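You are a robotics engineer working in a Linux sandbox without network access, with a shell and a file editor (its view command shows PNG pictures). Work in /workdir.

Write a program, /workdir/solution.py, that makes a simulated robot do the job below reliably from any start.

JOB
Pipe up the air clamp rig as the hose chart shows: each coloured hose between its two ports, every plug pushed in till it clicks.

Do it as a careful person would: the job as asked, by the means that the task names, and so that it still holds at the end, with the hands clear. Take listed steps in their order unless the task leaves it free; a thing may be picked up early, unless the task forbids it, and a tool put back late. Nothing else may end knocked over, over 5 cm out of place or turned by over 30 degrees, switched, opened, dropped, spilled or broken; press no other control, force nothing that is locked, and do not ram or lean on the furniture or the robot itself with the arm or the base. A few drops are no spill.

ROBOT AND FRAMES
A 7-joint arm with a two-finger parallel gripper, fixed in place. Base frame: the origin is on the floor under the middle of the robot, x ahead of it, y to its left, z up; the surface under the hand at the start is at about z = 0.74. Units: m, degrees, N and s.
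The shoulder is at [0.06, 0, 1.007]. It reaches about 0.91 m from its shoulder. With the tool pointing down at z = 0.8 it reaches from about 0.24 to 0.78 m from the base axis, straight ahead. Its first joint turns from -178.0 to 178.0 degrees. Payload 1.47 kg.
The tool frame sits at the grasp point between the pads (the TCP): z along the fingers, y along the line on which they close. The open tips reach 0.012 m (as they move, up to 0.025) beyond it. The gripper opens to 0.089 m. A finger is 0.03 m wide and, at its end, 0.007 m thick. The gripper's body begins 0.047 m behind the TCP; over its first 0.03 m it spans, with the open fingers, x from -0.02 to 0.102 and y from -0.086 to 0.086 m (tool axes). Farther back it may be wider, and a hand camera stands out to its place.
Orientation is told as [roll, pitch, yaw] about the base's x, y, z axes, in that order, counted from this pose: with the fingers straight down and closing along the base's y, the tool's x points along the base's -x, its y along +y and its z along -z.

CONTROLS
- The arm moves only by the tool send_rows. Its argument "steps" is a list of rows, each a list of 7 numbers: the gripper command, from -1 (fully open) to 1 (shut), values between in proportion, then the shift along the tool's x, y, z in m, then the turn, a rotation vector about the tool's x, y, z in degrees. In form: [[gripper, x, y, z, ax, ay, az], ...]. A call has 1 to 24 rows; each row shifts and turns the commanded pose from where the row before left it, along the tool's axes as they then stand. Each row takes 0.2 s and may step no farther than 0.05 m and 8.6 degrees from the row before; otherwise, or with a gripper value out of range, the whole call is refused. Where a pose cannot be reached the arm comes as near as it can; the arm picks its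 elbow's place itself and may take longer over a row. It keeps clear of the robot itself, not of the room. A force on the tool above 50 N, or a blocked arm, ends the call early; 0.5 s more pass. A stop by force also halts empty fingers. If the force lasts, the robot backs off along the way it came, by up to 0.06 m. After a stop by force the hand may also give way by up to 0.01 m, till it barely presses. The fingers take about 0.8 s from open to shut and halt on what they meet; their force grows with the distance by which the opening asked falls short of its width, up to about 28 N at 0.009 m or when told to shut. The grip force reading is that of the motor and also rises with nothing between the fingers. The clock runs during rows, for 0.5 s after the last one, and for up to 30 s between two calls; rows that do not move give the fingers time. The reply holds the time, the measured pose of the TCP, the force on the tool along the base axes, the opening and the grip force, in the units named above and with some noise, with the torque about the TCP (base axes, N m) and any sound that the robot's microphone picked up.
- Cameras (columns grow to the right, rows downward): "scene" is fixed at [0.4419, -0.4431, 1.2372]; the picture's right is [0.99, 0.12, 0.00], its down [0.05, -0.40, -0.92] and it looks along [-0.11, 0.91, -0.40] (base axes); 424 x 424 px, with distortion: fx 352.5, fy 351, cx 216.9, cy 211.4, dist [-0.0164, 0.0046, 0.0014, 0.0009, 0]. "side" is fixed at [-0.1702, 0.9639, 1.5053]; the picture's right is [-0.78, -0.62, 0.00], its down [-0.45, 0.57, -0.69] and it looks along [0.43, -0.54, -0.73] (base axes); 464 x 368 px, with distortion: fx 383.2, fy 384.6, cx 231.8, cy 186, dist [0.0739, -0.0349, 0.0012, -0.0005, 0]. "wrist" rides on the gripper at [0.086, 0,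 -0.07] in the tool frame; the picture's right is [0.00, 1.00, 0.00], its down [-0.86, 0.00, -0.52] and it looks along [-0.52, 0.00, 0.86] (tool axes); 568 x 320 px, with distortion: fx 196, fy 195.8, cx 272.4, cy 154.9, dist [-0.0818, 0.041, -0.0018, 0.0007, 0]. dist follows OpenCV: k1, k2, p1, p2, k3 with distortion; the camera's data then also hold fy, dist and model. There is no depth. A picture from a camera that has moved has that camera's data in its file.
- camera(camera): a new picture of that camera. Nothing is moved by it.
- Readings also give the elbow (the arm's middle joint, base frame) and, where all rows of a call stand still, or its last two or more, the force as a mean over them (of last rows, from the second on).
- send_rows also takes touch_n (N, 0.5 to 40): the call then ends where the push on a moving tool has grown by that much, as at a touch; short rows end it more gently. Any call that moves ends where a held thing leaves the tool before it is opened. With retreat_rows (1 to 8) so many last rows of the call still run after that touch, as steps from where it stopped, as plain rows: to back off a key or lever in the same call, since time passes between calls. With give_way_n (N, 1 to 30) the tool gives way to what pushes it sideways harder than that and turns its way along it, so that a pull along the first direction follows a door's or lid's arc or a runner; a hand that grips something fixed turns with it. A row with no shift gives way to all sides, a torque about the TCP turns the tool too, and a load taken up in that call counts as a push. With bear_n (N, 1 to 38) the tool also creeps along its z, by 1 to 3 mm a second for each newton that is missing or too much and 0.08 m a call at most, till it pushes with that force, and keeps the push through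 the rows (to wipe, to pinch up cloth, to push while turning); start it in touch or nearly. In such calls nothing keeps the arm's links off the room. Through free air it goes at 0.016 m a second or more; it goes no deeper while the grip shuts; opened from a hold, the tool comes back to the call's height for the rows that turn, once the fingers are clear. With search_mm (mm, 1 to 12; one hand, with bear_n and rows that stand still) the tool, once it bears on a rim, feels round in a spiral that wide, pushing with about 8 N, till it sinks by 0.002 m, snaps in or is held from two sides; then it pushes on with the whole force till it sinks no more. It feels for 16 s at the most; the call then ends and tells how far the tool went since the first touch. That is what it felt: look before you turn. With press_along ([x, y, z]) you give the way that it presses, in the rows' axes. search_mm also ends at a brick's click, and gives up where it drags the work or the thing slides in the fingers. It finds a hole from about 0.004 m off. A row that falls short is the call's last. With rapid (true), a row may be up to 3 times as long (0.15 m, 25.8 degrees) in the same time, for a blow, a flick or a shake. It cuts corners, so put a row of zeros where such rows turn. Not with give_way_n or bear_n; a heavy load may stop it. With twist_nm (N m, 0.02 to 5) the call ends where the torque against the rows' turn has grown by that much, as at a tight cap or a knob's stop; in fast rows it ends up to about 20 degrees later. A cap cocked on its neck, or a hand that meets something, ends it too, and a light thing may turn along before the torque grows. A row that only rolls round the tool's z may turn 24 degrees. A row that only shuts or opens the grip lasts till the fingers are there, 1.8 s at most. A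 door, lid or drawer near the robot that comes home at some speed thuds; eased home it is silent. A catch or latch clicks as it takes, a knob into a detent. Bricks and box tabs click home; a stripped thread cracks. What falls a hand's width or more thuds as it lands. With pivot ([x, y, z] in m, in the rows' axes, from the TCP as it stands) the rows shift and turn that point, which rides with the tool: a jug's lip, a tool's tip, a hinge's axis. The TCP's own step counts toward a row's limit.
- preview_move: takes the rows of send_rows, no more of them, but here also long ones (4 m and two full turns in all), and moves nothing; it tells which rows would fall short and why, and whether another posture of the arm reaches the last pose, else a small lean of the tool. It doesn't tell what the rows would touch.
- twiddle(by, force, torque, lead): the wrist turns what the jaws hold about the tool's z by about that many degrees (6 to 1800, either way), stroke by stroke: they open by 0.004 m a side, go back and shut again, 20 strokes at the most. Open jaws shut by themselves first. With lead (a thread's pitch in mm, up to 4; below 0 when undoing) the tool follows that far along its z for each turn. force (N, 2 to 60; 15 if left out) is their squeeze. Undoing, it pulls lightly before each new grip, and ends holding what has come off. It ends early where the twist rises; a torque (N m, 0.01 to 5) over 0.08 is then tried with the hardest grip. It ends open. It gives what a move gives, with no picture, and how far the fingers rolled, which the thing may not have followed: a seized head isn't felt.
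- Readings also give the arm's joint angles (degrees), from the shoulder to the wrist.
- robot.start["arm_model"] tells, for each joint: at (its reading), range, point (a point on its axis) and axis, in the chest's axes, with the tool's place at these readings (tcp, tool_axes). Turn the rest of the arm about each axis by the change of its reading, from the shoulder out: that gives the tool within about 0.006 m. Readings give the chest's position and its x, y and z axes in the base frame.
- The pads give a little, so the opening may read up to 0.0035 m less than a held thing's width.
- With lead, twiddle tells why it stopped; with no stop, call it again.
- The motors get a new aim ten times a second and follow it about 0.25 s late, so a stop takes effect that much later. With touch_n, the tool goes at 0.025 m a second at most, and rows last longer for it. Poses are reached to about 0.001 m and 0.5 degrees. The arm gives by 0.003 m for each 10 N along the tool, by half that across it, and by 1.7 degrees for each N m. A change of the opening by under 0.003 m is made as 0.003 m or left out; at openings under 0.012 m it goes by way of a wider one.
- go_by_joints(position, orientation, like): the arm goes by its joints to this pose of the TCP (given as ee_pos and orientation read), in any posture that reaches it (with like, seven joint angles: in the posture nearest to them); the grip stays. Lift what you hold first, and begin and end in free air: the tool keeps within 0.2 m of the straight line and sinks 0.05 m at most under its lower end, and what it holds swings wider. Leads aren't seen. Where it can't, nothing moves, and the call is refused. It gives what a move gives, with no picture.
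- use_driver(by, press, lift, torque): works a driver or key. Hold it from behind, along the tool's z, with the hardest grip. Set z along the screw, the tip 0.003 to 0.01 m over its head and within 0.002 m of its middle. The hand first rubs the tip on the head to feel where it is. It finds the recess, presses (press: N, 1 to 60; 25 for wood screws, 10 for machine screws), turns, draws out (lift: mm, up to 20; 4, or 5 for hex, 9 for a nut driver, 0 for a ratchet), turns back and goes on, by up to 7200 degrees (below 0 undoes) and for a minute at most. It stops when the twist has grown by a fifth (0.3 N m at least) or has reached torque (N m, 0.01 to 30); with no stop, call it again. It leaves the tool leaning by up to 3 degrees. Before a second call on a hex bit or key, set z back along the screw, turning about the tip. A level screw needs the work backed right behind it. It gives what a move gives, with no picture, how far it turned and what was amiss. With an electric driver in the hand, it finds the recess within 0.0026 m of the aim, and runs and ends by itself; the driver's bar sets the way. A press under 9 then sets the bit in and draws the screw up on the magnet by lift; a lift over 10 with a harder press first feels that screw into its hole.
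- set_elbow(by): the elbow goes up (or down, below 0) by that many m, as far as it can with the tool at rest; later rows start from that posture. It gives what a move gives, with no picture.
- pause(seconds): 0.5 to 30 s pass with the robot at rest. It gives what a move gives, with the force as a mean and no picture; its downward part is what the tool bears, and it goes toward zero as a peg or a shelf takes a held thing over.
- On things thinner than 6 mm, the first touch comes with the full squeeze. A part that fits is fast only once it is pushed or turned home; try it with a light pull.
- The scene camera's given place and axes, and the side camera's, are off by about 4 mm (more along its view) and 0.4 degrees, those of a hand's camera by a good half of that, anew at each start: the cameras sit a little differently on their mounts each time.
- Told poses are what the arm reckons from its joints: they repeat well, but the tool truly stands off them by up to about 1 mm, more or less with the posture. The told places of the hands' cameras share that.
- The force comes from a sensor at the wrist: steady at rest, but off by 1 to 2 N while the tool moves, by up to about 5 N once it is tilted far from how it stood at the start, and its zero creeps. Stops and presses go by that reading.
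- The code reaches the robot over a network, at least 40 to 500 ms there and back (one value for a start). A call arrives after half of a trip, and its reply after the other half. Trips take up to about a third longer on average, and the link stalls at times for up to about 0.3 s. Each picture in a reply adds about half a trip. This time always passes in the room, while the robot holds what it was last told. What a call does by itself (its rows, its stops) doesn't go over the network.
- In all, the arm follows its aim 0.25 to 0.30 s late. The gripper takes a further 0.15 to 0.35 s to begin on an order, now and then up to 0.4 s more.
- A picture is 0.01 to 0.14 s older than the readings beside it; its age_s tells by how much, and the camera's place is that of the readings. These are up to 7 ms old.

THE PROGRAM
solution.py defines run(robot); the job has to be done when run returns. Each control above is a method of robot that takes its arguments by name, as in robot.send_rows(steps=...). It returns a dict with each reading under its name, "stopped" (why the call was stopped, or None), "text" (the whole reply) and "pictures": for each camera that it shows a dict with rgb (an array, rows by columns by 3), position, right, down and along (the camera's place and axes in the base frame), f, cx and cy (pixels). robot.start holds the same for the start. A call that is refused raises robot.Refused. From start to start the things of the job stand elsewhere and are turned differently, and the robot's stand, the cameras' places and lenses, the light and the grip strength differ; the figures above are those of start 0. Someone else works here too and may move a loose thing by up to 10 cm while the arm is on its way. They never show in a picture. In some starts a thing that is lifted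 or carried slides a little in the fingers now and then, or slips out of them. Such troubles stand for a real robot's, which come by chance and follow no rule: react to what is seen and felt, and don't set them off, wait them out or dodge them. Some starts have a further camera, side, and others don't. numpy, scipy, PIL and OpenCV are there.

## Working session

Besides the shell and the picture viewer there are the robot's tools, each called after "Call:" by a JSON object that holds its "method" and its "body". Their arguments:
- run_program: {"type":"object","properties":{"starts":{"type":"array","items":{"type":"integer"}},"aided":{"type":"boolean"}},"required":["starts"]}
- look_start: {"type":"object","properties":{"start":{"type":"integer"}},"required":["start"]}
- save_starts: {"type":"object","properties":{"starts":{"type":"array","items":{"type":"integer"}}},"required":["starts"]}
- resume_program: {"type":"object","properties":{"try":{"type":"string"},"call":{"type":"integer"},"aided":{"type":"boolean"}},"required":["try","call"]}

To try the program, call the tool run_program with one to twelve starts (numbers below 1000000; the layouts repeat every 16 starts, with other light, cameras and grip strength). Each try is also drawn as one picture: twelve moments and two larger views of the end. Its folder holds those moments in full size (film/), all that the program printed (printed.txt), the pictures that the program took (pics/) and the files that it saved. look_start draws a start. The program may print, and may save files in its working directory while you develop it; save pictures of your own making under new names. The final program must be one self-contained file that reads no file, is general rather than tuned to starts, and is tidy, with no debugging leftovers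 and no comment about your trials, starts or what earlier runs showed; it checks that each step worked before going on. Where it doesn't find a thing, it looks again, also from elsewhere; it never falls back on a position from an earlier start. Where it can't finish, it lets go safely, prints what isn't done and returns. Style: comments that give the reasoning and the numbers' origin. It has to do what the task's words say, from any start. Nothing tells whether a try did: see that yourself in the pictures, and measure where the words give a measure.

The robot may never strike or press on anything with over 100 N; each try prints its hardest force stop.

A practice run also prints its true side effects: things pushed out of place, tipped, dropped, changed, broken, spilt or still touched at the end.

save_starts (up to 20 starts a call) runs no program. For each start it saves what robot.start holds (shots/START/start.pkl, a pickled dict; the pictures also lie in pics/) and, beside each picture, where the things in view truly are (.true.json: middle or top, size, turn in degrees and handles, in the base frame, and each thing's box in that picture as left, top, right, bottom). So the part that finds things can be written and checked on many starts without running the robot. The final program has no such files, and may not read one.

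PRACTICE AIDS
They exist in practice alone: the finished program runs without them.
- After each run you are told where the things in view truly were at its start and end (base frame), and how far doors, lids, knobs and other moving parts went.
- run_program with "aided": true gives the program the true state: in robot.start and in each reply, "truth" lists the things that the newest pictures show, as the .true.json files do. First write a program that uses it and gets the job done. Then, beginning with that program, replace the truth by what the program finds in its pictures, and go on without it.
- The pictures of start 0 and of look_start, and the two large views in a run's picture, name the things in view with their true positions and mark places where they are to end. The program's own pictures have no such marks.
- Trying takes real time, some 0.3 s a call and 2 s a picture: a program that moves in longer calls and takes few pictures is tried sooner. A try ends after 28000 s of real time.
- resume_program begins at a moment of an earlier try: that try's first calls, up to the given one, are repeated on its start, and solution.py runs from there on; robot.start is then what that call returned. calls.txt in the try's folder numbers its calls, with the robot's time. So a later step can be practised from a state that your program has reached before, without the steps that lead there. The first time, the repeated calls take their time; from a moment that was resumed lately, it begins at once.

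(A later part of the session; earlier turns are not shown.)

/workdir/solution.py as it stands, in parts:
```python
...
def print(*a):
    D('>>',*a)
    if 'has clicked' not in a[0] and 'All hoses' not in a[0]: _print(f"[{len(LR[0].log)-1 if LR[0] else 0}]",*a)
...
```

Call:
{"method": "run_program", "body": {"starts": [33,35,36,38,42,43,44,47], "aided": true}}

```text
start 33: the program ran to its end; ended at 1057 s after 757 calls; force stops 0; side effects: none; picture: runs/028_start33/film.png
truly, at the start (base frame, m): blue air hose middle [0.098, 0.618, 0.744]; blue hose plug middle [0.168, 0.724, 0.747], turned -55.0 degrees; blue hose plug middle [0.221, 0.649, 0.747], turned -55.0 degrees; red air hose middle [0.251, 0.294, 0.745]; red hose plug middle [0.228, 0.42, 0.747], turned -10.0 degrees; red hose plug middle [0.321, 0.4, 0.748], turned -12.0 degrees; yellow air hose middle [0.333, 0.407, 0.744]; yellow hose plug middle [0.363, 0.531, 0.747], turned -35.0 degrees; yellow hose plug middle [0.439, 0.478, 0.747], turned -35.0 degrees; green air hose middle [0.427, 0.323, 0.744]; green hose plug middle [0.519, 0.412, 0.747], turned -67.0 degrees; green hose plug middle [0.554, 0.327, 0.747], turned -67.0 degrees; black air hose middle [0.404, 0.137, 0.744]; black hose plug middle [0.509, 0.208, 0.747], turned -77.0 degrees; black hose plug middle [0.53, 0.119, 0.747], turned -77.0 degrees
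truly, at the end (base frame, m): blue air hose middle [0.251, 0.527, 0.764]; blue hose plug middle [0.291, 0.651, 0.785], turned -45.0 degrees; blue hose plug middle [0.372, 0.57, 0.785], turned -45.0 degrees; red air hose middle [0.243, 0.556, 0.769]; red hose plug middle [0.223, 0.718, 0.785], turned -43.0 degrees; red hose plug middle [0.407, 0.535, 0.785], turned -46.0 degrees; yellow air hose middle [0.456, 0.339, 0.772]; yellow hose plug middle [0.443, 0.499, 0.785], turned -43.0 degrees; yellow hose plug middle [0.615, 0.326, 0.785], turned -46.0 degrees; green air hose middle [0.443, 0.337, 0.764]; green hose plug middle [0.478, 0.464, 0.785], turned -45.0 degrees; green hose plug middle [0.57, 0.372, 0.785], turned -45.0 degrees; black air hose middle [0.536, 0.264, 0.775]; black hose plug middle [0.513, 0.428, 0.785], turned -45.0 degrees; black hose plug middle [0.701, 0.241, 0.785], turned -46.0 degrees; hose chart middle [0.578, 0.651, 0.873], turned -51.0 degrees
draw draw draw draw clicks 10 pokes 10 real 1179

start 35: the program ran to its end; ended at 1104 s after 672 calls; force stops 0; side effects: none; picture: runs/028_start35/film.png
truly, at the start (base frame, m): blue air hose middle [0.155, 0.616, 0.744]; blue hose plug middle [0.194, 0.737, 0.747], turned -39.0 degrees; blue hose plug middle [0.266, 0.679, 0.747], turned -39.0 degrees; red air hose middle [0.238, 0.478, 0.744]; red hose plug middle [0.265, 0.602, 0.747], turned -33.0 degrees; red hose plug middle [0.342, 0.552, 0.747], turned -33.0 degrees; yellow air hose middle [0.293, 0.377, 0.744]; yellow hose plug middle [0.377, 0.475, 0.747], turned -61.0 degrees; yellow hose plug middle [0.418, 0.39, 0.747], turned -62.0 degrees; green air hose middle [0.33, 0.232, 0.744];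 green hose plug middle [0.423, 0.302, 0.747], turned -76.0 degrees; green hose plug middle [0.46, 0.238, 0.747], turned -69.0 degrees; black air hose middle [0.512, 0.074, 0.744]; black hose plug middle [0.536, 0.199, 0.747], turned -32.0 degrees; black hose plug middle [0.614, 0.15, 0.747], turned -32.0 degrees
truly, at the end (base frame, m): blue air hose middle [0.25, 0.528, 0.764]; blue hose plug middle [0.291, 0.651, 0.785], turned -45.0 degrees; blue hose plug middle [0.372, 0.57, 0.785], turned -45.0 degrees; red air hose middle [0.243, 0.555, 0.772]; red hose plug middle [0.224, 0.718, 0.785], turned -43.0 degrees; red hose plug middle [0.407, 0.535, 0.785], turned -46.0 degrees; yellow air hose middle [0.456, 0.339, 0.772]; yellow hose plug middle [0.442, 0.499, 0.784], turned -45.0 degrees; yellow hose plug middle [0.616, 0.326, 0.785], turned -46.0 degrees; green air hose middle [0.443, 0.336, 0.763]; green hose plug middle [0.478, 0.464, 0.785], turned -45.0 degrees; green hose plug middle [0.57, 0.372, 0.785], turned -45.0 degrees; black air hose middle [0.536, 0.264, 0.771]; black hose plug middle [0.513, 0.428, 0.785], turned -44.0 degrees; black hose plug middle [0.7, 0.241, 0.785], turned -47.0 degrees; hose chart middle [0.665, 0.58, 0.873], turned -56.0 degrees
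draw clicks 10 pokes 12 real 1136

start 36: the program ran to its end; ended at 1384 s after 826 calls; force stops 0; side effects: none; picture: runs/028_start36/film.png
truly, at the start (base frame, m): blue air hose middle [0.252, 0.534, 0.744]; blue hose plug middle [0.23, 0.659, 0.747], turned -11.0 degrees; blue hose plug middle [0.32, 0.641, 0.747], turned -11.0 degrees; red air hose middle [0.183, 0.384, 0.744]; red hose plug middle [0.222, 0.504, 0.748], turned -39.0 degrees; red hose plug middle [0.294, 0.447, 0.747], turned -39.0 degrees; yellow air hose middle [0.394, 0.283, 0.744]; yellow hose plug middle [0.441, 0.402, 0.747], turned -42.0 degrees; yellow hose plug middle [0.508, 0.339, 0.747], turned -43.0 degrees; green air hose middle [0.37, 0.32, 0.746]; green hose plug middle [0.406, 0.441, 0.747], turned -38.0 degrees; green hose plug middle [0.479, 0.386, 0.747], turned -39.0 degrees; black air hose middle [0.569, 0.121, 0.744]; black hose plug middle [0.546, 0.245, 0.747], turned -11.0 degrees; black hose plug middle [0.636, 0.229, 0.747], turned -11.0 degrees
truly, at the end (base frame, m): blue air hose middle [0.249, 0.529, 0.764]; blue hose plug middle [0.291, 0.651, 0.785], turned -45.0 degrees; blue hose plug middle [0.371, 0.57, 0.785], turned -45.0 degrees; red air hose middle [0.244, 0.555, 0.772]; red hose plug middle [0.223, 0.718, 0.785], turned -44.0 degrees; red hose plug middle [0.407, 0.535, 0.785], turned -46.0 degrees; yellow air hose middle [0.456, 0.341, 0.766]; yellow hose plug middle [0.443, 0.499, 0.785], turned -44.0 degrees; yellow hose plug middle [0.616, 0.326, 0.785], turned -46.0 degrees; green air hose middle [0.442, 0.335, 0.77]; green hose plug middle [0.478, 0.464, 0.785], turned -45.0 degrees; green hose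 plug middle [0.569, 0.371, 0.785], turned -45.0 degrees; black air hose middle [0.536, 0.264, 0.769]; black hose plug middle [0.514, 0.428, 0.785], turned -44.0 degrees; black hose plug middle [0.7, 0.241, 0.785], turned -47.0 degrees; hose chart middle [0.565, 0.673, 0.873], turned -48.0 degrees
draw [414] Trying again: the hose has caught on something.
draw draw draw [565] Trying again: the hose has caught on something.
draw [598] Trying again: the hose has caught on something.
draw clicks 10 pokes 11 real 1384

start 38: the program ran to its end; ended at 1617 s after 937 calls; force stops 0; side effects: none; picture: runs/028_start38/film.png
truly, at the start (base frame, m): blue air hose middle [0.097, 0.667, 0.744]; blue hose plug middle [0.165, 0.774, 0.747], turned -54.0 degrees; blue hose plug middle [0.22, 0.7, 0.747], turned -54.0 degrees; red air hose middle [0.237, 0.338, 0.744]; red hose plug middle [0.282, 0.455, 0.747], turned -42.0 degrees; red hose plug middle [0.351, 0.396, 0.748], turned -43.0 degrees; yellow air hose middle [0.374, 0.364, 0.744]; yellow hose plug middle [0.355, 0.49, 0.747], turned -13.0 degrees; yellow hose plug middle [0.445, 0.469, 0.747], turned -13.0 degrees; green air hose middle [0.409, 0.284, 0.746]; green hose plug middle [0.479, 0.384, 0.748], turned -56.0 degrees; green hose plug middle [0.529, 0.325, 0.747], turned -51.0 degrees; black air hose middle [0.494, 0.066, 0.744]; black hose plug middle [0.493, 0.192, 0.747], turned -21.0 degrees; black hose plug middle [0.579, 0.16, 0.747], turned -21.0 degrees
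truly, at the end (base frame, m): blue air hose middle [0.25, 0.528, 0.766]; blue hose plug middle [0.291, 0.651, 0.785], turned -45.0 degrees; blue hose plug middle [0.372, 0.57, 0.785], turned -45.0 degrees; red air hose middle [0.244, 0.556, 0.765]; red hose plug middle [0.224, 0.718, 0.785], turned -43.0 degrees; red hose plug middle [0.407, 0.535, 0.785], turned -47.0 degrees; yellow air hose middle [0.455, 0.339, 0.774]; yellow hose plug middle [0.443, 0.499, 0.785], turned -43.0 degrees; yellow hose plug middle [0.616, 0.326, 0.785], turned -46.0 degrees; green air hose middle [0.443, 0.337, 0.763]; green hose plug middle [0.478, 0.464, 0.785], turned -45.0 degrees; green hose plug middle [0.57, 0.372, 0.785], turned -45.0 degrees; black air hose middle [0.537, 0.264, 0.771]; black hose plug middle [0.513, 0.428, 0.785], turned -44.0 degrees; black hose plug middle [0.7, 0.241, 0.785], turned -46.0 degrees; hose chart middle [0.651, 0.596, 0.873], turned -53.0 degrees
[323] Trying again: the plug has shifted in the fingers.
[349] The red plug is not in VALVE B.
draw draw draw draw [756] Trying again: the hose has caught on something.
draw draw draw clicks 10 pokes 12 real 1682

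start 42: the program ran to its end; ended at 1205 s after 778 calls; force stops 0; side effects: none; picture: runs/028_start42/film.png
truly, at the start (base frame, m): blue air hose middle [0.043, 0.548, 0.744]; blue hose plug middle [0.059, 0.674, 0.747], turned -29.0 degrees; blue hose plug middle [0.14, 0.63, 0.747], turned -29.0 degrees; red air hose middle [0.168, 0.452, 0.744]; red hose plug middle [0.257, 0.542, 0.747], turned -66.0 degrees; red hose plug middle [0.294, 0.458, 0.747], turned -66.0 degrees; yellow air hose middle [0.288, 0.363, 0.744]; yellow hose plug middle [0.394, 0.432, 0.747], turned -78.0 degrees; yellow hose plug middle [0.413, 0.342, 0.747], turned -78.0 degrees; green air hose middle [0.544, 0.23, 0.744]; green hose plug middle [0.581, 0.351, 0.747], turned -38.0 degrees; green hose plug middle [0.653, 0.294, 0.747], turned -38.0 degrees; black air hose middle [0.433, 0.161, 0.745]; black hose plug middle [0.545, 0.226, 0.748], turned -79.0 degrees; black hose plug middle [0.556, 0.131, 0.747], turned -82.0 degrees
truly, at the end (base frame, m): blue air hose middle [0.25, 0.529, 0.765]; blue hose plug middle [0.291, 0.651, 0.785], turned -45.0 degrees; blue hose plug middle [0.372, 0.57, 0.785], turned -45.0 degrees; red air hose middle [0.245, 0.556, 0.766]; red hose plug middle [0.223, 0.717, 0.785], turned -43.0 degrees; red hose plug middle [0.407, 0.535, 0.785], turned -46.0 degrees; yellow air hose middle [0.454, 0.339, 0.779]; yellow hose plug middle [0.443, 0.499, 0.785], turned -44.0 degrees; yellow hose plug middle [0.615, 0.326, 0.785], turned -47.0 degrees; green air hose middle [0.444, 0.336, 0.764]; green hose plug middle [0.478, 0.464, 0.785], turned -46.0 degrees; green hose plug middle [0.57, 0.372, 0.785],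 turned -45.0 degrees; black air hose middle [0.536, 0.264, 0.771]; black hose plug middle [0.513, 0.428, 0.785], turned -44.0 degrees; black hose plug middle [0.7, 0.241, 0.785], turned -47.0 degrees
[103] Trying again: no click at VALVE C.
[262] Trying again: no click at CLAMP 1.
draw clicks 10 pokes 11 real 1238

start 43: the program ran to its end; ended at 1301 s after 777 calls; force stops 0; side effects: none; picture: runs/028_start43/film.png
truly, at the start (base frame, m): blue air hose middle [0.113, 0.669, 0.744]; blue hose plug middle [0.185, 0.773, 0.747], turned -56.0 degrees; blue hose plug middle [0.237, 0.697, 0.747], turned -56.0 degrees; red air hose middle [0.216, 0.453, 0.744]; red hose plug middle [0.226, 0.58, 0.747], turned -26.0 degrees; red hose plug middle [0.309, 0.54, 0.747], turned -26.0 degrees; yellow air hose middle [0.344, 0.333, 0.744]; yellow hose plug middle [0.312, 0.455, 0.747], turned -9.0 degrees; yellow hose plug middle [0.405, 0.445, 0.747], turned -6.0 degrees; green air hose middle [0.303, 0.246, 0.745]; green hose plug middle [0.355, 0.357, 0.748], turned -48.0 degrees; green hose plug middle [0.419, 0.301, 0.747], turned -45.0 degrees; black air hose middle [0.493, 0.186, 0.744]; black hose plug middle [0.603, 0.251, 0.747], turned -81.0 degrees; black hose plug middle [0.618, 0.16, 0.747], turned -80.0 degrees
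truly, at the end (base frame, m): blue air hose middle [0.25, 0.528, 0.765]; blue hose plug middle [0.291, 0.651, 0.785], turned -45.0 degrees; blue hose plug middle [0.372, 0.57, 0.785], turned -45.0 degrees; red air hose middle [0.243, 0.557, 0.766]; red hose plug middle [0.224, 0.718, 0.785], turned -43.0 degrees; red hose plug middle [0.407, 0.535, 0.785], turned -47.0 degrees; yellow air hose middle [0.455, 0.339, 0.774]; yellow hose plug middle [0.442, 0.499, 0.785], turned -45.0 degrees; yellow hose plug middle [0.615, 0.326, 0.785], turned -46.0 degrees; green air hose middle [0.444, 0.335, 0.764]; green hose plug middle [0.478, 0.464, 0.785], turned -45.0 degrees; green hose plug middle [0.57, 0.372, 0.785], turned -45.0 degrees; black air hose middle [0.536, 0.264, 0.771]; black hose plug middle [0.513, 0.428, 0.785], turned -44.0 degrees; black hose plug middle [0.7, 0.241, 0.785], turned -46.0 degrees; hose chart middle [0.518, 0.727, 0.873], turned -60.0 degrees
draw draw draw draw [687] Trying again: the hose has caught on something.
clicks 10 pokes 10 real 1291

start 44: the program ran to its end; ended at 1067 s after 768 calls; force stops 0; side effects: none; picture: runs/028_start44/film.png
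truly, at the start (base frame, m): blue air hose middle [0.063, 0.495, 0.744]; blue hose plug middle [0.043, 0.62, 0.747], turned -12.0 degrees; blue hose plug middle [0.133, 0.601, 0.747], turned -12.0 degrees; red air hose middle [0.238, 0.297, 0.744]; red hose plug middle [0.242, 0.424, 0.748], turned -23.0 degrees; red hose plug middle [0.314, 0.391, 0.747], turned -17.0 degrees; yellow air hose middle [0.265, 0.457, 0.744]; yellow hose plug middle [0.323, 0.57, 0.747], turned -48.0 degrees; yellow hose plug middle [0.384, 0.501, 0.747], turned -49.0 degrees; green air hose middle [0.417, 0.283, 0.744]; green hose plug middle [0.498, 0.38, 0.747], turned -61.0 degrees; green hose plug middle [0.542, 0.299, 0.747], turned -61.0 degrees; black air hose middle [0.592, 0.172, 0.744]; black hose plug middle [0.674, 0.269, 0.747], turned -62.0 degrees; black hose plug middle [0.718, 0.188, 0.747], turned -62.0 degrees
truly, at the end (base frame, m): blue air hose middle [0.25, 0.529, 0.764]; blue hose plug middle [0.291, 0.651, 0.785], turned -45.0 degrees; blue hose plug middle [0.372, 0.57, 0.785], turned -45.0 degrees; red air hose middle [0.245, 0.555, 0.769]; red hose plug middle [0.224, 0.718, 0.785], turned -44.0 degrees; red hose plug middle [0.407, 0.534, 0.785], turned -45.0 degrees; yellow air hose middle [0.456, 0.34, 0.767]; yellow hose plug middle [0.443, 0.498, 0.785], turned -43.0 degrees; yellow hose plug middle [0.615, 0.326, 0.785], turned -47.0 degrees; green air hose middle [0.435, 0.345, 0.766]; green hose plug middle [0.478, 0.464, 0.785], turned -46.0 degrees; green hose plug middle [0.57, 0.372, 0.785], turned -46.0 degrees; black air hose middle [0.538, 0.264, 0.768]; black hose plug middle [0.514, 0.428, 0.785], turned -44.0 degrees; black hose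 plug middle [0.7, 0.241, 0.785], turned -47.0 degrees; hose chart middle [0.521, 0.754, 0.873], turned -44.0 degrees
[98] Trying again: no click at VALVE D.
[576] Trying again: the hose has caught on something.
draw clicks 10 pokes 12 real 1194

start 47: the program ran to its end; ended at 887 s after 631 calls; force stops 0; side effects: none; picture: runs/028_start47/film.png
truly, at the start (base frame, m): blue air hose middle [0.055, 0.639, 0.744]; blue hose plug middle [0.09, 0.761, 0.747], turned -37.0 degrees; blue hose plug middle [0.163, 0.705, 0.747], turned -37.0 degrees; red air hose middle [0.117, 0.466, 0.744]; red hose plug middle [0.216, 0.546, 0.747], turned -72.0 degrees; red hose plug middle [0.244, 0.459, 0.747], turned -72.0 degrees; yellow air hose middle [0.372, 0.349, 0.744]; yellow hose plug middle [0.398, 0.473, 0.747], turned -33.0 degrees; yellow hose plug middle [0.475, 0.423, 0.747], turned -33.0 degrees; green air hose middle [0.5, 0.231, 0.744]; green hose plug middle [0.502, 0.354, 0.747], turned -18.0 degrees; green hose plug middle [0.589, 0.325, 0.747], turned -18.0 degrees; black air hose middle [0.567, 0.059, 0.744]; black hose plug middle [0.539, 0.183, 0.747], turned -9.0 degrees; black hose plug middle [0.63, 0.169, 0.747], turned -8.0 degrees
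truly, at the end (base frame, m): blue air hose middle [0.25, 0.528, 0.765]; blue hose plug middle [0.29, 0.651, 0.784], turned -45.0 degrees; blue hose plug middle [0.372, 0.57, 0.785], turned -45.0 degrees; red air hose middle [0.245, 0.556, 0.766]; red hose plug middle [0.224, 0.718, 0.785], turned -44.0 degrees; red hose plug middle [0.407, 0.535, 0.785], turned -46.0 degrees; yellow air hose middle [0.455, 0.339, 0.771]; yellow hose plug middle [0.443, 0.499, 0.785], turned -43.0 degrees; yellow hose plug middle [0.615, 0.326, 0.785], turned -47.0 degrees; green air hose middle [0.438, 0.342, 0.764]; green hose plug middle [0.478, 0.464, 0.785], turned -46.0 degrees; green hose plug middle [0.57, 0.372, 0.785], turned -45.0 degrees; black air hose middle [0.536, 0.264, 0.773]; black hose plug middle [0.513, 0.428, 0.785], turned -44.0 degrees; black hose plug middle [0.701, 0.241, 0.785], turned -45.0 degrees; hose chart middle [0.584, 0.637, 0.873], turned -38.0 degrees
clicks 10 pokes 11 real 958
```

View /workdir/runs/028_start38/film.png

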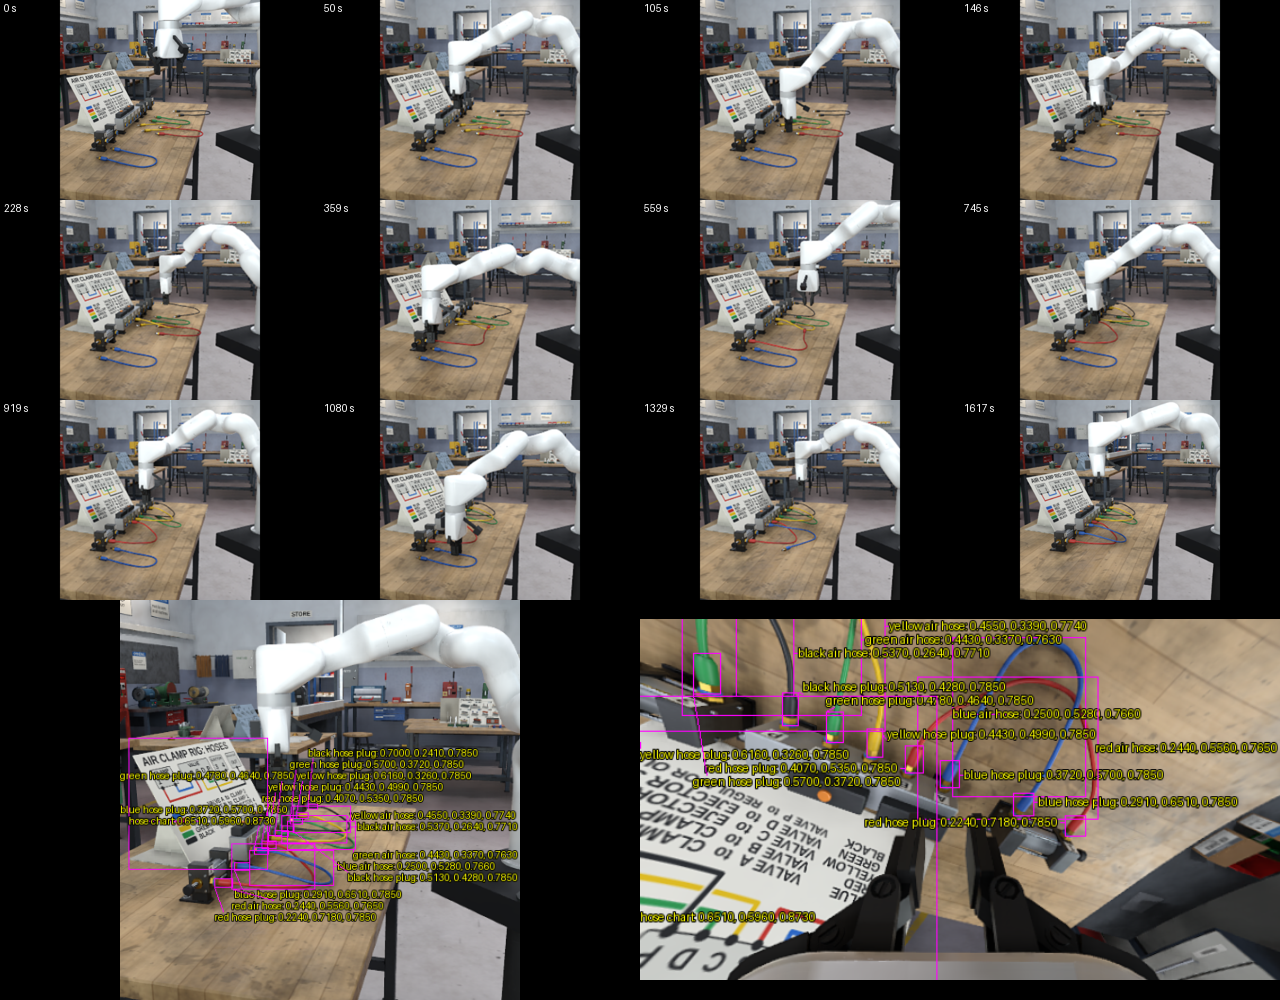

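```bash
cd /workdir && for s in 33 35 36 38 42 43 44 47; do echo == $s; grep -E "poke|press" runs/028_start$s/dbg.txt | awk '{n=split($0,a," "); m=0; for(i=1;i<=n;i++){ if (a[i] ~ /@/){split(a[i],b,"@"); if (b[2]+0>m) m=b[2]+0}}; printf "%s%s ", m, ($0 ~ /snap|click/ ? "c" : "-")}'; echo; grep SURVEY runs/028_start$s/dbg.txt | tail -1 | cut -c1-80; done
```

```text
== 33
37c 28c 27c 24c 23c 36c 26c 38c 18c 36c 
[756] SURVEY t=1049 mem=283 cpu=101  MISSING []
== 35
39c 30c 35c 37- 37c 22c 20c 23c 40c 39- 37c 26c 
[671] SURVEY t=1096 mem=277 cpu=83  MISSING []
== 36
21c 37- 37c 24c 36c 32c 37c 23c 24c 23c 20c 
[825] SURVEY t=1374 mem=283 cpu=146  MISSING []
== 38
38- 38c 36c 38c 35c 32c 29c 35c 38- 38c 37c 29c 
[936] SURVEY t=1607 mem=285 cpu=142  MISSING []
== 42
37- 38- 27c 36c 40- 17c 28c 34c 34c 17c 29c 28c 37c 
[777] SURVEY t=1197 mem=341 cpu=102  MISSING []
== 43
35c 35c 36c 18c 39c 30c 17c 36c 36c 34c 
[776] SURVEY t=1292 mem=341 cpu=112  MISSING []
== 44
36- 37- 28c 24c 15c 28c 26c 34c 19c 32c 39c 37- 38c 
[767] SURVEY t=1059 mem=281 cpu=93  MISSING []
== 47
31c 36c 36c 15c 22c 37- 38c 35c 23c 22c 20c 
[630] SURVEY t=877 mem=279 cpu=76  MISSING []
```

```bash
cd /workdir && rm -rf src_028 && cp -r src src_028 && cat src/[0-9]*.py > solution.py && cp solution.py final.py && python3 -c "import solution; print('ok')" && grep -nE "open\(|pickle|truth|import os|DBG|MAXROUNDS" solution.py; wc -l solution.py; md5sum solution.py
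```

```text
ok
557:    # The order of the strokes doesn't depend on how near that is to the truth.
1729 solution.py
d3e5047c9672db8061da5436dd9d93be  solution.py
```

Call:
{"method": "run_program", "body": {"starts": [48,49,50,51,52,53,54,55]}}

```text
start 48: the program ran to its end; ended at 1079 s after 673 calls; force stops 0; side effects: none; picture: runs/029_start48/film.png
truly, at the start (base frame, m): blue air hose middle [0.053, 0.676, 0.744]; blue hose plug middle [0.126, 0.78, 0.747], turned -56.0 degrees; blue hose plug middle [0.177, 0.704, 0.747], turned -56.0 degrees; red air hose middle [0.179, 0.514, 0.744]; red hose plug middle [0.247, 0.621, 0.747], turned -54.0 degrees; red hose plug middle [0.302, 0.547, 0.747], turned -54.0 degrees; yellow air hose middle [0.266, 0.458, 0.744]; yellow hose plug middle [0.367, 0.544, 0.747], turned -80.0 degrees; yellow hose plug middle [0.383, 0.453, 0.747], turned -80.0 degrees; green air hose middle [0.498, 0.302, 0.744]; green hose plug middle [0.478, 0.428, 0.747], turned -12.0 degrees; green hose plug middle [0.569, 0.408, 0.747], turned -11.0 degrees; black air hose middle [0.552, 0.223, 0.746]; black hose plug middle [0.604, 0.332, 0.748], turned -47.0 degrees; black hose plug middle [0.661, 0.288, 0.747], turned -40.0 degrees
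truly, at the end (base frame, m): blue air hose middle [0.25, 0.528, 0.766]; blue hose plug middle [0.291, 0.651, 0.785], turned -45.0 degrees; blue hose plug middle [0.372, 0.57, 0.785], turned -45.0 degrees; red air hose middle [0.246, 0.553, 0.771]; red hose plug middle [0.224, 0.718, 0.785], turned -43.0 degrees; red hose plug middle [0.407, 0.535, 0.785], turned -47.0 degrees; yellow air hose middle [0.466, 0.334, 0.767]; yellow hose plug middle [0.443, 0.499, 0.785], turned -44.0 degrees; yellow hose plug middle [0.616, 0.326, 0.785], turned -46.0 degrees; green air hose middle [0.44, 0.338, 0.768]; green hose plug middle [0.478, 0.464, 0.785], turned -44.0 degrees; green hose plug middle [0.569, 0.371, 0.785], turned -45.0 degrees; black air hose middle [0.535, 0.267, 0.768]; black hose plug middle [0.513, 0.428, 0.785], turned -44.0 degrees; black hose plug middle [0.7, 0.241, 0.785], turned -46.0 degrees; hose chart middle [0.507, 0.732, 0.873], turned -60.0 degrees
The green hose has clicked into VALVE D.
The green hose has clicked into EJECTOR 3.
The black hose has clicked into REGULATOR OUT.
The black hose has clicked into VALVE P.
The yellow hose has clicked into EJECTOR 4.
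The yellow hose has clicked into VALVE C.
The red hose has clicked into CLAMP 1.
The red hose has clicked into VALVE B.
The blue hose has clicked into VALVE A.
The blue hose has clicked into CLAMP 2.
All hoses are piped up as the chart shows.

start 49: the program ran to its end; ended at 1037 s after 666 calls; force stops 0; side effects: none; picture: runs/029_start49/film.png
truly, at the start (base frame, m): blue air hose middle [0.098, 0.618, 0.744]; blue hose plug middle [0.168, 0.724, 0.747], turned -55.0 degrees; blue hose plug middle [0.221, 0.649, 0.747], turned -55.0 degrees; red air hose middle [0.251, 0.294, 0.745]; red hose plug middle [0.228, 0.42, 0.747], turned -10.0 degrees; red hose plug middle [0.321, 0.4, 0.748], turned -12.0 degrees; yellow air hose middle [0.333, 0.407, 0.744]; yellow hose plug middle [0.363, 0.531, 0.747], turned -35.0 degrees; yellow hose plug middle [0.439, 0.478, 0.747], turned -35.0 degrees; green air hose middle [0.427, 0.323, 0.744]; green hose plug middle [0.519, 0.412, 0.747], turned -67.0 degrees; green hose plug middle [0.554, 0.327, 0.747], turned -67.0 degrees; black air hose middle [0.404, 0.137, 0.744]; black hose plug middle [0.509, 0.208, 0.747], turned -77.0 degrees; black hose plug middle [0.53, 0.119, 0.747], turned -77.0 degrees
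truly, at the end (base frame, m): blue air hose middle [0.25, 0.528, 0.764]; blue hose plug middle [0.291, 0.651, 0.785], turned -45.0 degrees; blue hose plug middle [0.372, 0.57, 0.785], turned -45.0 degrees; red air hose middle [0.245, 0.556, 0.769]; red hose plug middle [0.224, 0.718, 0.785], turned -44.0 degrees; red hose plug middle [0.407, 0.535, 0.785], turned -45.0 degrees; yellow air hose middle [0.455, 0.339, 0.77]; yellow hose plug middle [0.443, 0.498, 0.785], turned -43.0 degrees; yellow hose plug middle [0.615, 0.326, 0.785], turned -47.0 degrees; green air hose middle [0.445, 0.335, 0.764]; green hose plug middle [0.478, 0.463, 0.785], turned -44.0 degrees; green hose plug middle [0.57, 0.372, 0.785], turned -45.0 degrees; black air hose middle [0.536, 0.264, 0.775]; black hose plug middle [0.513, 0.428, 0.785], turned -44.0 degrees; black hose plug middle [0.701, 0.241, 0.785], turned -45.0 degrees
The yellow hose has clicked into EJECTOR 4.
The yellow hose has clicked into VALVE C.
The blue hose has clicked into VALVE A.
The blue hose has clicked into CLAMP 2.
Trying again: no click at CLAMP 1.
The red hose has clicked into CLAMP 1.
The red hose has clicked into VALVE B.
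The green hose has clicked into EJECTOR 3.
The green hose has clicked into VALVE D.
The black hose has clicked into VALVE P.
The black hose has clicked into REGULATOR OUT.
All hoses are piped up as the chart shows.

start 50: the program ran to its end; ended at 1174 s after 734 calls; force stops 0; side effects: none; picture: runs/029_start50/film.png
truly, at the start (base frame, m): blue air hose middle [0.143, 0.638, 0.744]; blue hose plug middle [0.117, 0.762, 0.747], turned -9.0 degrees; blue hose plug middle [0.207, 0.747, 0.747], turned -9.0 degrees; red air hose middle [0.233, 0.533, 0.744]; red hose plug middle [0.267, 0.655, 0.747], turned -37.0 degrees; red hose plug middle [0.341, 0.599, 0.747], turned -37.0 degrees; yellow air hose middle [0.439, 0.287, 0.746]; yellow hose plug middle [0.467, 0.407, 0.747], turned -35.0 degrees; yellow hose plug middle [0.539, 0.366, 0.747], turned -32.0 degrees; green air hose middle [0.391, 0.228, 0.744]; green hose plug middle [0.465, 0.328, 0.747], turned -59.0 degrees; green hose plug middle [0.517, 0.255, 0.747], turned -57.0 degrees; black air hose middle [0.492, 0.176, 0.746]; black hose plug middle [0.513, 0.301, 0.748], turned -32.0 degrees; black hose plug middle [0.609, 0.241, 0.747], turned -43.0 degrees
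truly, at the end (base frame, m): blue air hose middle [0.249, 0.53, 0.764]; blue hose plug middle [0.291, 0.651, 0.785], turned -45.0 degrees; blue hose plug middle [0.372, 0.57, 0.785], turned -45.0 degrees; red air hose middle [0.245, 0.555, 0.769]; red hose plug middle [0.224, 0.718, 0.785], turned -44.0 degrees; red hose plug middle [0.407, 0.535, 0.785], turned -46.0 degrees; yellow air hose middle [0.451, 0.345, 0.777]; yellow hose plug middle [0.443, 0.499, 0.785], turned -43.0 degrees; yellow hose plug middle [0.615, 0.326, 0.785], turned -47.0 degrees; green air hose middle [0.446, 0.334, 0.766]; green hose plug middle [0.478, 0.464, 0.785], turned -44.0 degrees; green hose plug middle [0.57, 0.372, 0.785], turned -45.0 degrees; black air hose middle [0.532, 0.269, 0.774]; black hose plug middle [0.513, 0.428, 0.785], turned -45.0 degrees; black hose plug middle [0.7, 0.241, 0.785], turned -46.0 degrees; hose chart middle [0.558, 0.677, 0.873], turned -47.0 degrees
The red hose has clicked into CLAMP 1.
The red hose has clicked into VALVE B.
The yellow hose has clicked into EJECTOR 4.
The yellow hose has clicked into VALVE C.
The green hose has clicked into VALVE D.
The green hose has clicked into EJECTOR 3.
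The black hose has clicked into REGULATOR OUT.
The black hose has clicked into VALVE P.
The blue hose has clicked into CLAMP 2.
The blue hose has clicked into VALVE A.
All hoses are piped up as the chart shows.

start 51: the program ran to its end; ended at 1224 s after 726 calls; force stops 0; side effects: none; picture: runs/029_start51/film.png
truly, at the start (base frame, m): blue air hose middle [0.155, 0.616, 0.744]; blue hose plug middle [0.194, 0.737, 0.747], turned -39.0 degrees; blue hose plug middle [0.266, 0.679, 0.747], turned -39.0 degrees; red air hose middle [0.238, 0.478, 0.744]; red hose plug middle [0.265, 0.602, 0.747], turned -33.0 degrees; red hose plug middle [0.342, 0.552, 0.747], turned -33.0 degrees; yellow air hose middle [0.293, 0.377, 0.744]; yellow hose plug middle [0.377, 0.475, 0.747], turned -61.0 degrees; yellow hose plug middle [0.418, 0.39, 0.747], turned -62.0 degrees; green air hose middle [0.33, 0.232, 0.744]; green hose plug middle [0.423, 0.302, 0.747], turned -76.0 degrees; green hose plug middle [0.46, 0.238, 0.747], turned -69.0 degrees; black air hose middle [0.512, 0.074, 0.744]; black hose plug middle [0.536, 0.199, 0.747], turned -32.0 degrees; black hose plug middle [0.614, 0.15, 0.747], turned -32.0 degrees
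truly, at the end (base frame, m): blue air hose middle [0.25, 0.528, 0.764]; blue hose plug middle [0.291, 0.651, 0.785], turned -45.0 degrees; blue hose plug middle [0.372, 0.57, 0.785], turned -45.0 degrees; red air hose middle [0.244, 0.555, 0.772]; red hose plug middle [0.224, 0.718, 0.785], turned -43.0 degrees; red hose plug middle [0.407, 0.535, 0.785], turned -46.0 degrees; yellow air hose middle [0.456, 0.338, 0.774]; yellow hose plug middle [0.443, 0.499, 0.785], turned -45.0 degrees; yellow hose plug middle [0.616, 0.326, 0.785], turned -46.0 degrees; green air hose middle [0.443, 0.336, 0.764]; green hose plug middle [0.478, 0.464, 0.785], turned -45.0 degrees; green hose plug middle [0.57, 0.372, 0.785], turned -45.0 degrees; black air hose middle [0.536, 0.264, 0.772]; black hose plug middle [0.513, 0.428, 0.785], turned -44.0 degrees; black hose plug middle [0.7, 0.241, 0.785], turned -46.0 degrees; hose chart middle [0.665, 0.58, 0.873], turned -56.0 degrees
The red hose has clicked into CLAMP 1.
The red hose has clicked into VALVE B.
Trying again: no click at VALVE D.
The green hose has clicked into VALVE D.
The green hose has clicked into EJECTOR 3.
The black hose has clicked into REGULATOR OUT.
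The black hose has clicked into VALVE P.
The blue hose has clicked into VALVE A.
The blue hose has clicked into CLAMP 2.
The yellow hose has clicked into EJECTOR 4.
The yellow hose has clicked into VALVE C.
All hoses are piped up as the chart shows.

start 52: the program ran to its end; ended at 1519 s after 951 calls; force stops 0; side effects: none; picture: runs/029_start52/film.png
truly, at the start (base frame, m): blue air hose middle [0.252, 0.534, 0.744]; blue hose plug middle [0.23, 0.659, 0.747], turned -11.0 degrees; blue hose plug middle [0.32, 0.641, 0.747], turned -11.0 degrees; red air hose middle [0.183, 0.384, 0.744]; red hose plug middle [0.222, 0.504, 0.748], turned -39.0 degrees; red hose plug middle [0.294, 0.447, 0.747], turned -39.0 degrees; yellow air hose middle [0.394, 0.283, 0.744]; yellow hose plug middle [0.441, 0.402, 0.747], turned -42.0 degrees; yellow hose plug middle [0.508, 0.339, 0.747], turned -43.0 degrees; green air hose middle [0.37, 0.32, 0.746]; green hose plug middle [0.406, 0.441, 0.747], turned -38.0 degrees; green hose plug middle [0.479, 0.386, 0.747], turned -39.0 degrees; black air hose middle [0.569, 0.121, 0.744]; black hose plug middle [0.546, 0.245, 0.747], turned -11.0 degrees; black hose plug middle [0.636, 0.229, 0.747], turned -11.0 degrees
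truly, at the end (base frame, m): blue air hose middle [0.247, 0.531, 0.764]; blue hose plug middle [0.29, 0.651, 0.785], turned -45.0 degrees; blue hose plug middle [0.371, 0.57, 0.785], turned -46.0 degrees; red air hose middle [0.245, 0.556, 0.769]; red hose plug middle [0.223, 0.718, 0.785], turned -45.0 degrees; red hose plug middle [0.407, 0.535, 0.785], turned -46.0 degrees; yellow air hose middle [0.457, 0.341, 0.764]; yellow hose plug middle [0.443, 0.499, 0.785], turned -44.0 degrees; yellow hose plug middle [0.616, 0.326, 0.785], turned -46.0 degrees; green air hose middle [0.442, 0.336, 0.768]; green hose plug middle [0.478, 0.464, 0.785], turned -46.0 degrees; green hose plug middle [0.57, 0.372, 0.785], turned -45.0 degrees; black air hose middle [0.536, 0.265, 0.768]; black hose plug middle [0.514, 0.428, 0.785], turned -44.0 degrees; black hose plug middle [0.7, 0.241, 0.785], turned -47.0 degrees; hose chart middle [0.565, 0.673, 0.873], turned -48.0 degrees
The black hose has clicked into REGULATOR OUT.
The black hose has clicked into VALVE P.
The yellow hose has clicked into EJECTOR 4.
The yellow hose has clicked into VALVE C.
The blue hose has clicked into CLAMP 2.
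Trying again: no click at VALVE B.
The red hose has clicked into VALVE B.
Trying again: the hose has caught on something.
Trying again: the plug has shifted in the fingers.
The blue plug is not in VALVE A.
The blue hose has clicked into VALVE A.
The red hose has clicked into CLAMP 1.
The green hose has clicked into EJECTOR 3.
Trying again: no click at VALVE D.
The green hose has clicked into VALVE D.
All hoses are piped up as the chart shows.

start 53: the program ran to its end; ended at 1323 s after 841 calls; force stops 0; side effects: none; picture: runs/029_start53/film.png
truly, at the start (base frame, m): blue air hose middle [0.19, 0.561, 0.744]; blue hose plug middle [0.246, 0.674, 0.747], turned -47.0 degrees; blue hose plug middle [0.308, 0.607, 0.747], turned -47.0 degrees; red air hose middle [0.236, 0.386, 0.744]; red hose plug middle [0.306, 0.491, 0.747], turned -55.0 degrees; red hose plug middle [0.36, 0.416, 0.747], turned -54.0 degrees; yellow air hose middle [0.309, 0.407, 0.746]; yellow hose plug middle [0.394, 0.496, 0.747], turned -65.0 degrees; yellow hose plug middle [0.429, 0.434, 0.747], turned -56.0 degrees; green air hose middle [0.374, 0.304, 0.744]; green hose plug middle [0.487, 0.345, 0.747], turned -92.0 degrees; green hose plug middle [0.496, 0.284, 0.747], turned -79.0 degrees; black air hose middle [0.448, 0.113, 0.744]; black hose plug middle [0.521, 0.217, 0.747], turned -56.0 degrees; black hose plug middle [0.572, 0.14, 0.747], turned -56.0 degrees
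truly, at the end (base frame, m): blue air hose middle [0.25, 0.529, 0.764]; blue hose plug middle [0.291, 0.651, 0.785], turned -45.0 degrees; blue hose plug middle [0.372, 0.57, 0.785], turned -45.0 degrees; red air hose middle [0.244, 0.555, 0.772]; red hose plug middle [0.224, 0.718, 0.785], turned -43.0 degrees; red hose plug middle [0.407, 0.535, 0.785], turned -45.0 degrees; yellow air hose middle [0.455, 0.34, 0.774]; yellow hose plug middle [0.442, 0.499, 0.785], turned -46.0 degrees; yellow hose plug middle [0.615, 0.326, 0.785], turned -47.0 degrees; green air hose middle [0.444, 0.336, 0.764]; green hose plug middle [0.478, 0.464, 0.785], turned -44.0 degrees; green hose plug middle [0.57, 0.372, 0.785], turned -45.0 degrees; black air hose middle [0.536, 0.264, 0.771]; black hose plug middle [0.514, 0.428, 0.785], turned -44.0 degrees; black hose plug middle [0.7, 0.241, 0.785], turned -47.0 degrees; hose chart middle [0.659, 0.593, 0.873], turned -49.0 degrees
The blue hose has clicked into CLAMP 2.
The blue hose has clicked into VALVE A.
Trying again: no click at VALVE D.
The green hose has clicked into VALVE D.
The black hose has clicked into REGULATOR OUT.
The black hose has clicked into VALVE P.
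The green hose has clicked into EJECTOR 3.
Trying again: the hose has caught on something.
The yellow hose has clicked into EJECTOR 4.
Trying again: no click at VALVE C.
The yellow hose has clicked into VALVE C.
The red hose has clicked into CLAMP 1.
The red hose has clicked into VALVE B.
All hoses are piped up as the chart shows.

start 54: the program ran to its end; ended at 1169 s after 740 calls; force stops 0; side effects: ar red hose is still touched; picture: runs/029_start54/film.png
truly, at the start (base frame, m): blue air hose middle [0.097, 0.667, 0.744]; blue hose plug middle [0.165, 0.774, 0.747], turned -54.0 degrees; blue hose plug middle [0.22, 0.7, 0.747], turned -54.0 degrees; red air hose middle [0.237, 0.338, 0.744]; red hose plug middle [0.282, 0.455, 0.747], turned -42.0 degrees; red hose plug middle [0.351, 0.396, 0.748], turned -43.0 degrees; yellow air hose middle [0.374, 0.364, 0.744]; yellow hose plug middle [0.355, 0.49, 0.747], turned -13.0 degrees; yellow hose plug middle [0.445, 0.469, 0.747], turned -13.0 degrees; green air hose middle [0.409, 0.284, 0.746]; green hose plug middle [0.479, 0.384, 0.748], turned -56.0 degrees; green hose plug middle [0.529, 0.325, 0.747], turned -51.0 degrees; black air hose middle [0.494, 0.066, 0.744]; black hose plug middle [0.493, 0.192, 0.747], turned -21.0 degrees; black hose plug middle [0.579, 0.16, 0.747], turned -21.0 degrees
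truly, at the end (base frame, m): blue air hose middle [0.243, 0.48, 0.773]; blue hose plug middle [0.15, 0.596, 0.748], turned 16.0 degrees; blue hose plug middle [0.372, 0.57, 0.785], turned -45.0 degrees; red air hose middle [0.243, 0.568, 0.814]; red hose plug middle [0.224, 0.718, 0.786], turned -44.0 degrees; red hose plug middle [0.407, 0.535, 0.785], turned -47.0 degrees; yellow air hose middle [0.455, 0.338, 0.774]; yellow hose plug middle [0.443, 0.499, 0.785], turned -43.0 degrees; yellow hose plug middle [0.615, 0.326, 0.785], turned -47.0 degrees; green air hose middle [0.443, 0.337, 0.763]; green hose plug middle [0.478, 0.464, 0.785], turned -45.0 degrees; green hose plug middle [0.57, 0.372, 0.785], turned -45.0 degrees; black air hose middle [0.537, 0.264, 0.771]; black hose plug middle [0.513, 0.428, 0.785], turned -43.0 degrees; black hose plug middle [0.7, 0.241, 0.785], turned -46.0 degrees
The yellow hose has clicked into VALVE C.
The black hose has clicked into REGULATOR OUT.
The red hose has clicked into CLAMP 1.
The black hose has clicked into VALVE P.
Trying again: the plug's nut doesn't show where it should.
The yellow hose has clicked into EJECTOR 4.
The red hose has clicked into VALVE B.
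The green hose has clicked into VALVE D.
The green hose has clicked into EJECTOR 3.
The blue hose has clicked into VALVE A.
Trying again: the hose has caught on something.
Not finished: a hose holds on to the hand. Still to be plugged: CLAMP 2.

start 55: the program ran to its end; ended at 2133 s after 1174 calls; force stops 0; side effects: none; picture: runs/029_start55/film.png
truly, at the start (base frame, m): blue air hose middle [0.073, 0.422, 0.743]; blue hose plug middle [0.114, 0.542, 0.747], turned -40.0 degrees; blue hose plug middle [0.184, 0.483, 0.747], turned -40.0 degrees; red air hose middle [0.155, 0.609, 0.744]; red hose plug middle [0.244, 0.683, 0.747], turned -72.0 degrees; red hose plug middle [0.272, 0.595, 0.747], turned -72.0 degrees; yellow air hose middle [0.241, 0.409, 0.744]; yellow hose plug middle [0.347, 0.479, 0.747], turned -78.0 degrees; yellow hose plug middle [0.366, 0.389, 0.747], turned -78.0 degrees; green air hose middle [0.392, 0.282, 0.744]; green hose plug middle [0.465, 0.393, 0.747], turned -53.0 degrees; green hose plug middle [0.516, 0.303, 0.747], turned -56.0 degrees; black air hose middle [0.378, 0.203, 0.746]; black hose plug middle [0.471, 0.292, 0.748], turned -66.0 degrees; black hose plug middle [0.504, 0.203, 0.747], turned -68.0 degrees
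truly, at the end (base frame, m): blue air hose middle [0.249, 0.529, 0.767]; blue hose plug middle [0.29, 0.651, 0.785], turned -45.0 degrees; blue hose plug middle [0.372, 0.57, 0.785], turned -45.0 degrees; red air hose middle [0.25, 0.558, 0.77]; red hose plug middle [0.224, 0.718, 0.785], turned -43.0 degrees; red hose plug middle [0.407, 0.535, 0.785], turned -46.0 degrees; yellow air hose middle [0.455, 0.338, 0.773]; yellow hose plug middle [0.443, 0.499, 0.785], turned -43.0 degrees; yellow hose plug middle [0.615, 0.326, 0.785], turned -47.0 degrees; green air hose middle [0.444, 0.336, 0.764]; green hose plug middle [0.478, 0.464, 0.785], turned -45.0 degrees; green hose plug middle [0.57, 0.372, 0.785], turned -45.0 degrees; black air hose middle [0.536, 0.264, 0.771]; black hose plug middle [0.514, 0.428, 0.785], turned -43.0 degrees; black hose plug middle [0.7, 0.241, 0.785], turned -47.0 degrees; hose chart middle [0.682, 0.576, 0.873], turned -40.0 degrees
The yellow hose has clicked into VALVE C.
The red hose has clicked into CLAMP 1.
The red hose has clicked into VALVE B.
The blue hose has clicked into CLAMP 2.
Trying again: the yellow plug can't be taken as planned.
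Trying again: something is under the fingers.
The blue hose has clicked into VALVE A.
Trying again: the yellow plug can't be taken as planned.
The black hose has clicked into VALVE P.
The black hose has clicked into REGULATOR OUT.
Trying again: the hose has caught on something.
The green hose has clicked into EJECTOR 3.
The yellow hose has clicked into EJECTOR 4.
Trying again: the hose has caught on something.
The green hose has clicked into VALVE D.
All hoses are piped up as the chart shows.
```

View /workdir/runs/029_start54/film.png

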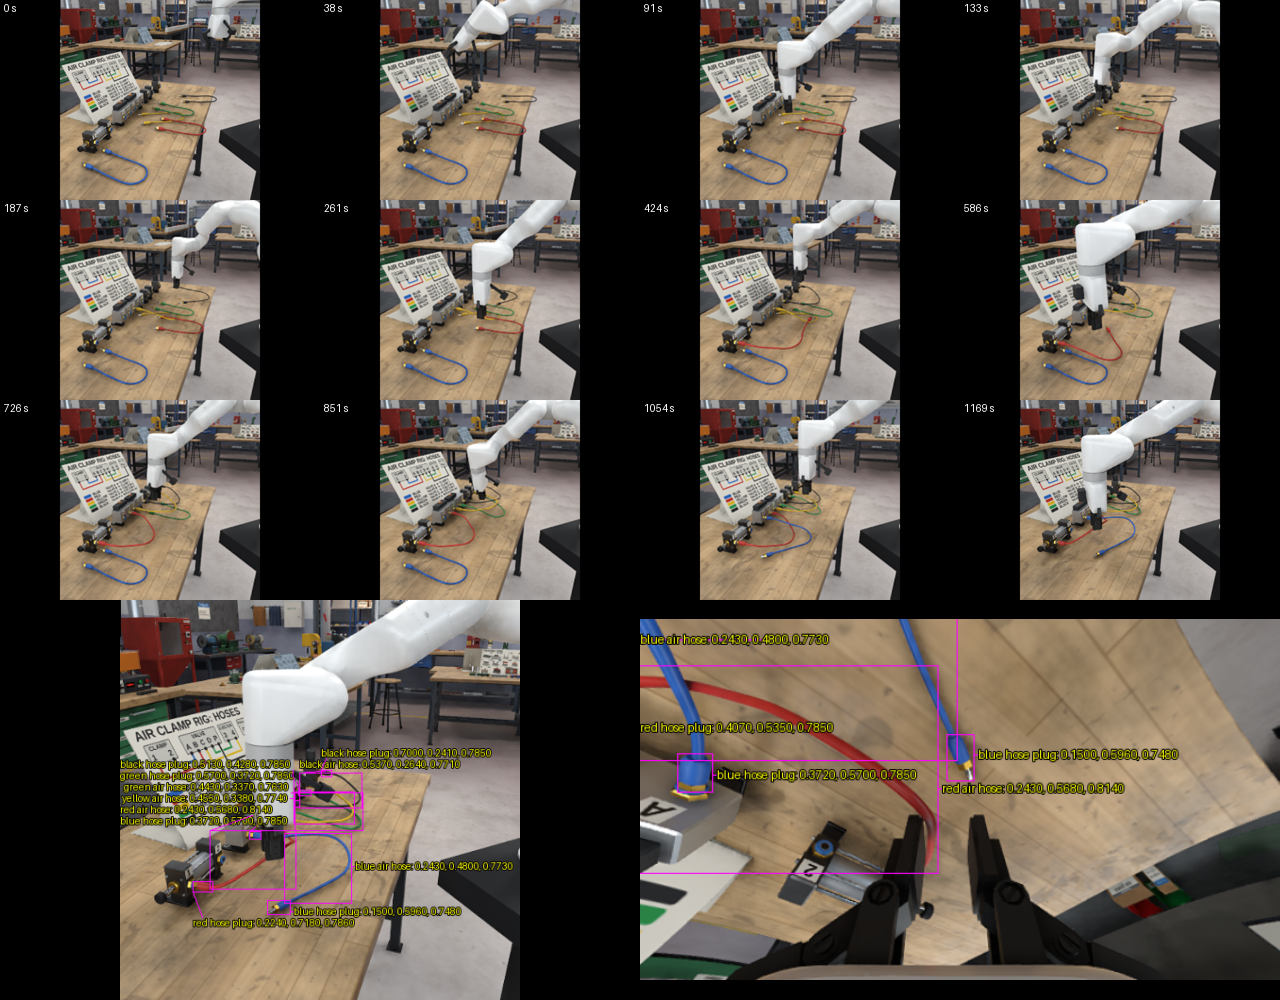

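```bash
cd /workdir; ls runs/029_start54 runs/029_start54/film; ls runs/029_start54/pics | tail -8; tail -60 runs/029_start54/calls.txt | cut -c1-220
```

```text
runs/029_start54:
calls.txt
film
film.png
pics
printed.txt
solution.py

runs/029_start54/film:
00_0s.png
01_38s.png
02_91s.png
03_133s.png
04_187s.png
05_261s.png
06_424s.png
07_586s.png
08_726s.png
09_851s.png
10_1054s.png
11_1169s.png
772_wrist.json
772_wrist.png
774_wrist.json
774_wrist.png
776_wrist.json
776_wrist.png
778_wrist.json
778_wrist.png
681 1057.8 s camera
682 1059.6 s send_rows
683 1059.7 s camera
684 1061.6 s send_rows
685 1061.8 s camera
686 1063.7 s send_rows
687 1063.8 s camera
688 1074.7 s send_rows
689 1081.3 s go_by_joints
690 1082.8 s send_rows
691 1084.2 s send_rows
692 1085.3 s send_rows
693 1091.2 s send_rows
694 1092.5 s send_rows
695 1093.6 s send_rows
696 1096.8 s send_rows
697 1098.3 s send_rows
698 1102.6 s send_rows
699 1104.9 s send_rows
700 1106.1 s send_rows
701 1106.3 s camera
702 1108.0 s send_rows
703 1108.2 s camera
704 1110.1 s send_rows
705 1110.3 s camera
706 1112.2 s send_rows
707 1112.4 s camera
708 1113.8 s go_by_joints
709 1115.5 s send_rows
710 1115.6 s camera
711 1117.5 s send_rows
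712 1117.7 s camera
713 1119.6 s send_rows
714 1119.8 s camera
715 1121.7 s send_rows
716 1121.8 s camera
717 1124.4 s send_rows
718 1124.5 s camera
719 1126.3 s send_rows
720 1126.4 s camera
721 1136.5 s send_rows
722 1137.7 s send_rows
723 1138.8 s send_rows
724 1144.7 s send_rows
725 1146.2 s send_rows
726 1147.3 s send_rows
727 1149.2 s send_rows
728 1150.5 s send_rows
729 1153.8 s send_rows
730 1155.5 s send_rows
731 1157.7 s send_rows
732 1159.0 s send_rows
733 1160.5 s send_rows
734 1161.7 s send_rows
735 1162.9 s send_rows
736 1164.0 s send_rows
737 1165.2 s send_rows
738 1166.3 s send_rows
739 1167.5 s send_rows
740 1168.7 s send_rows
```

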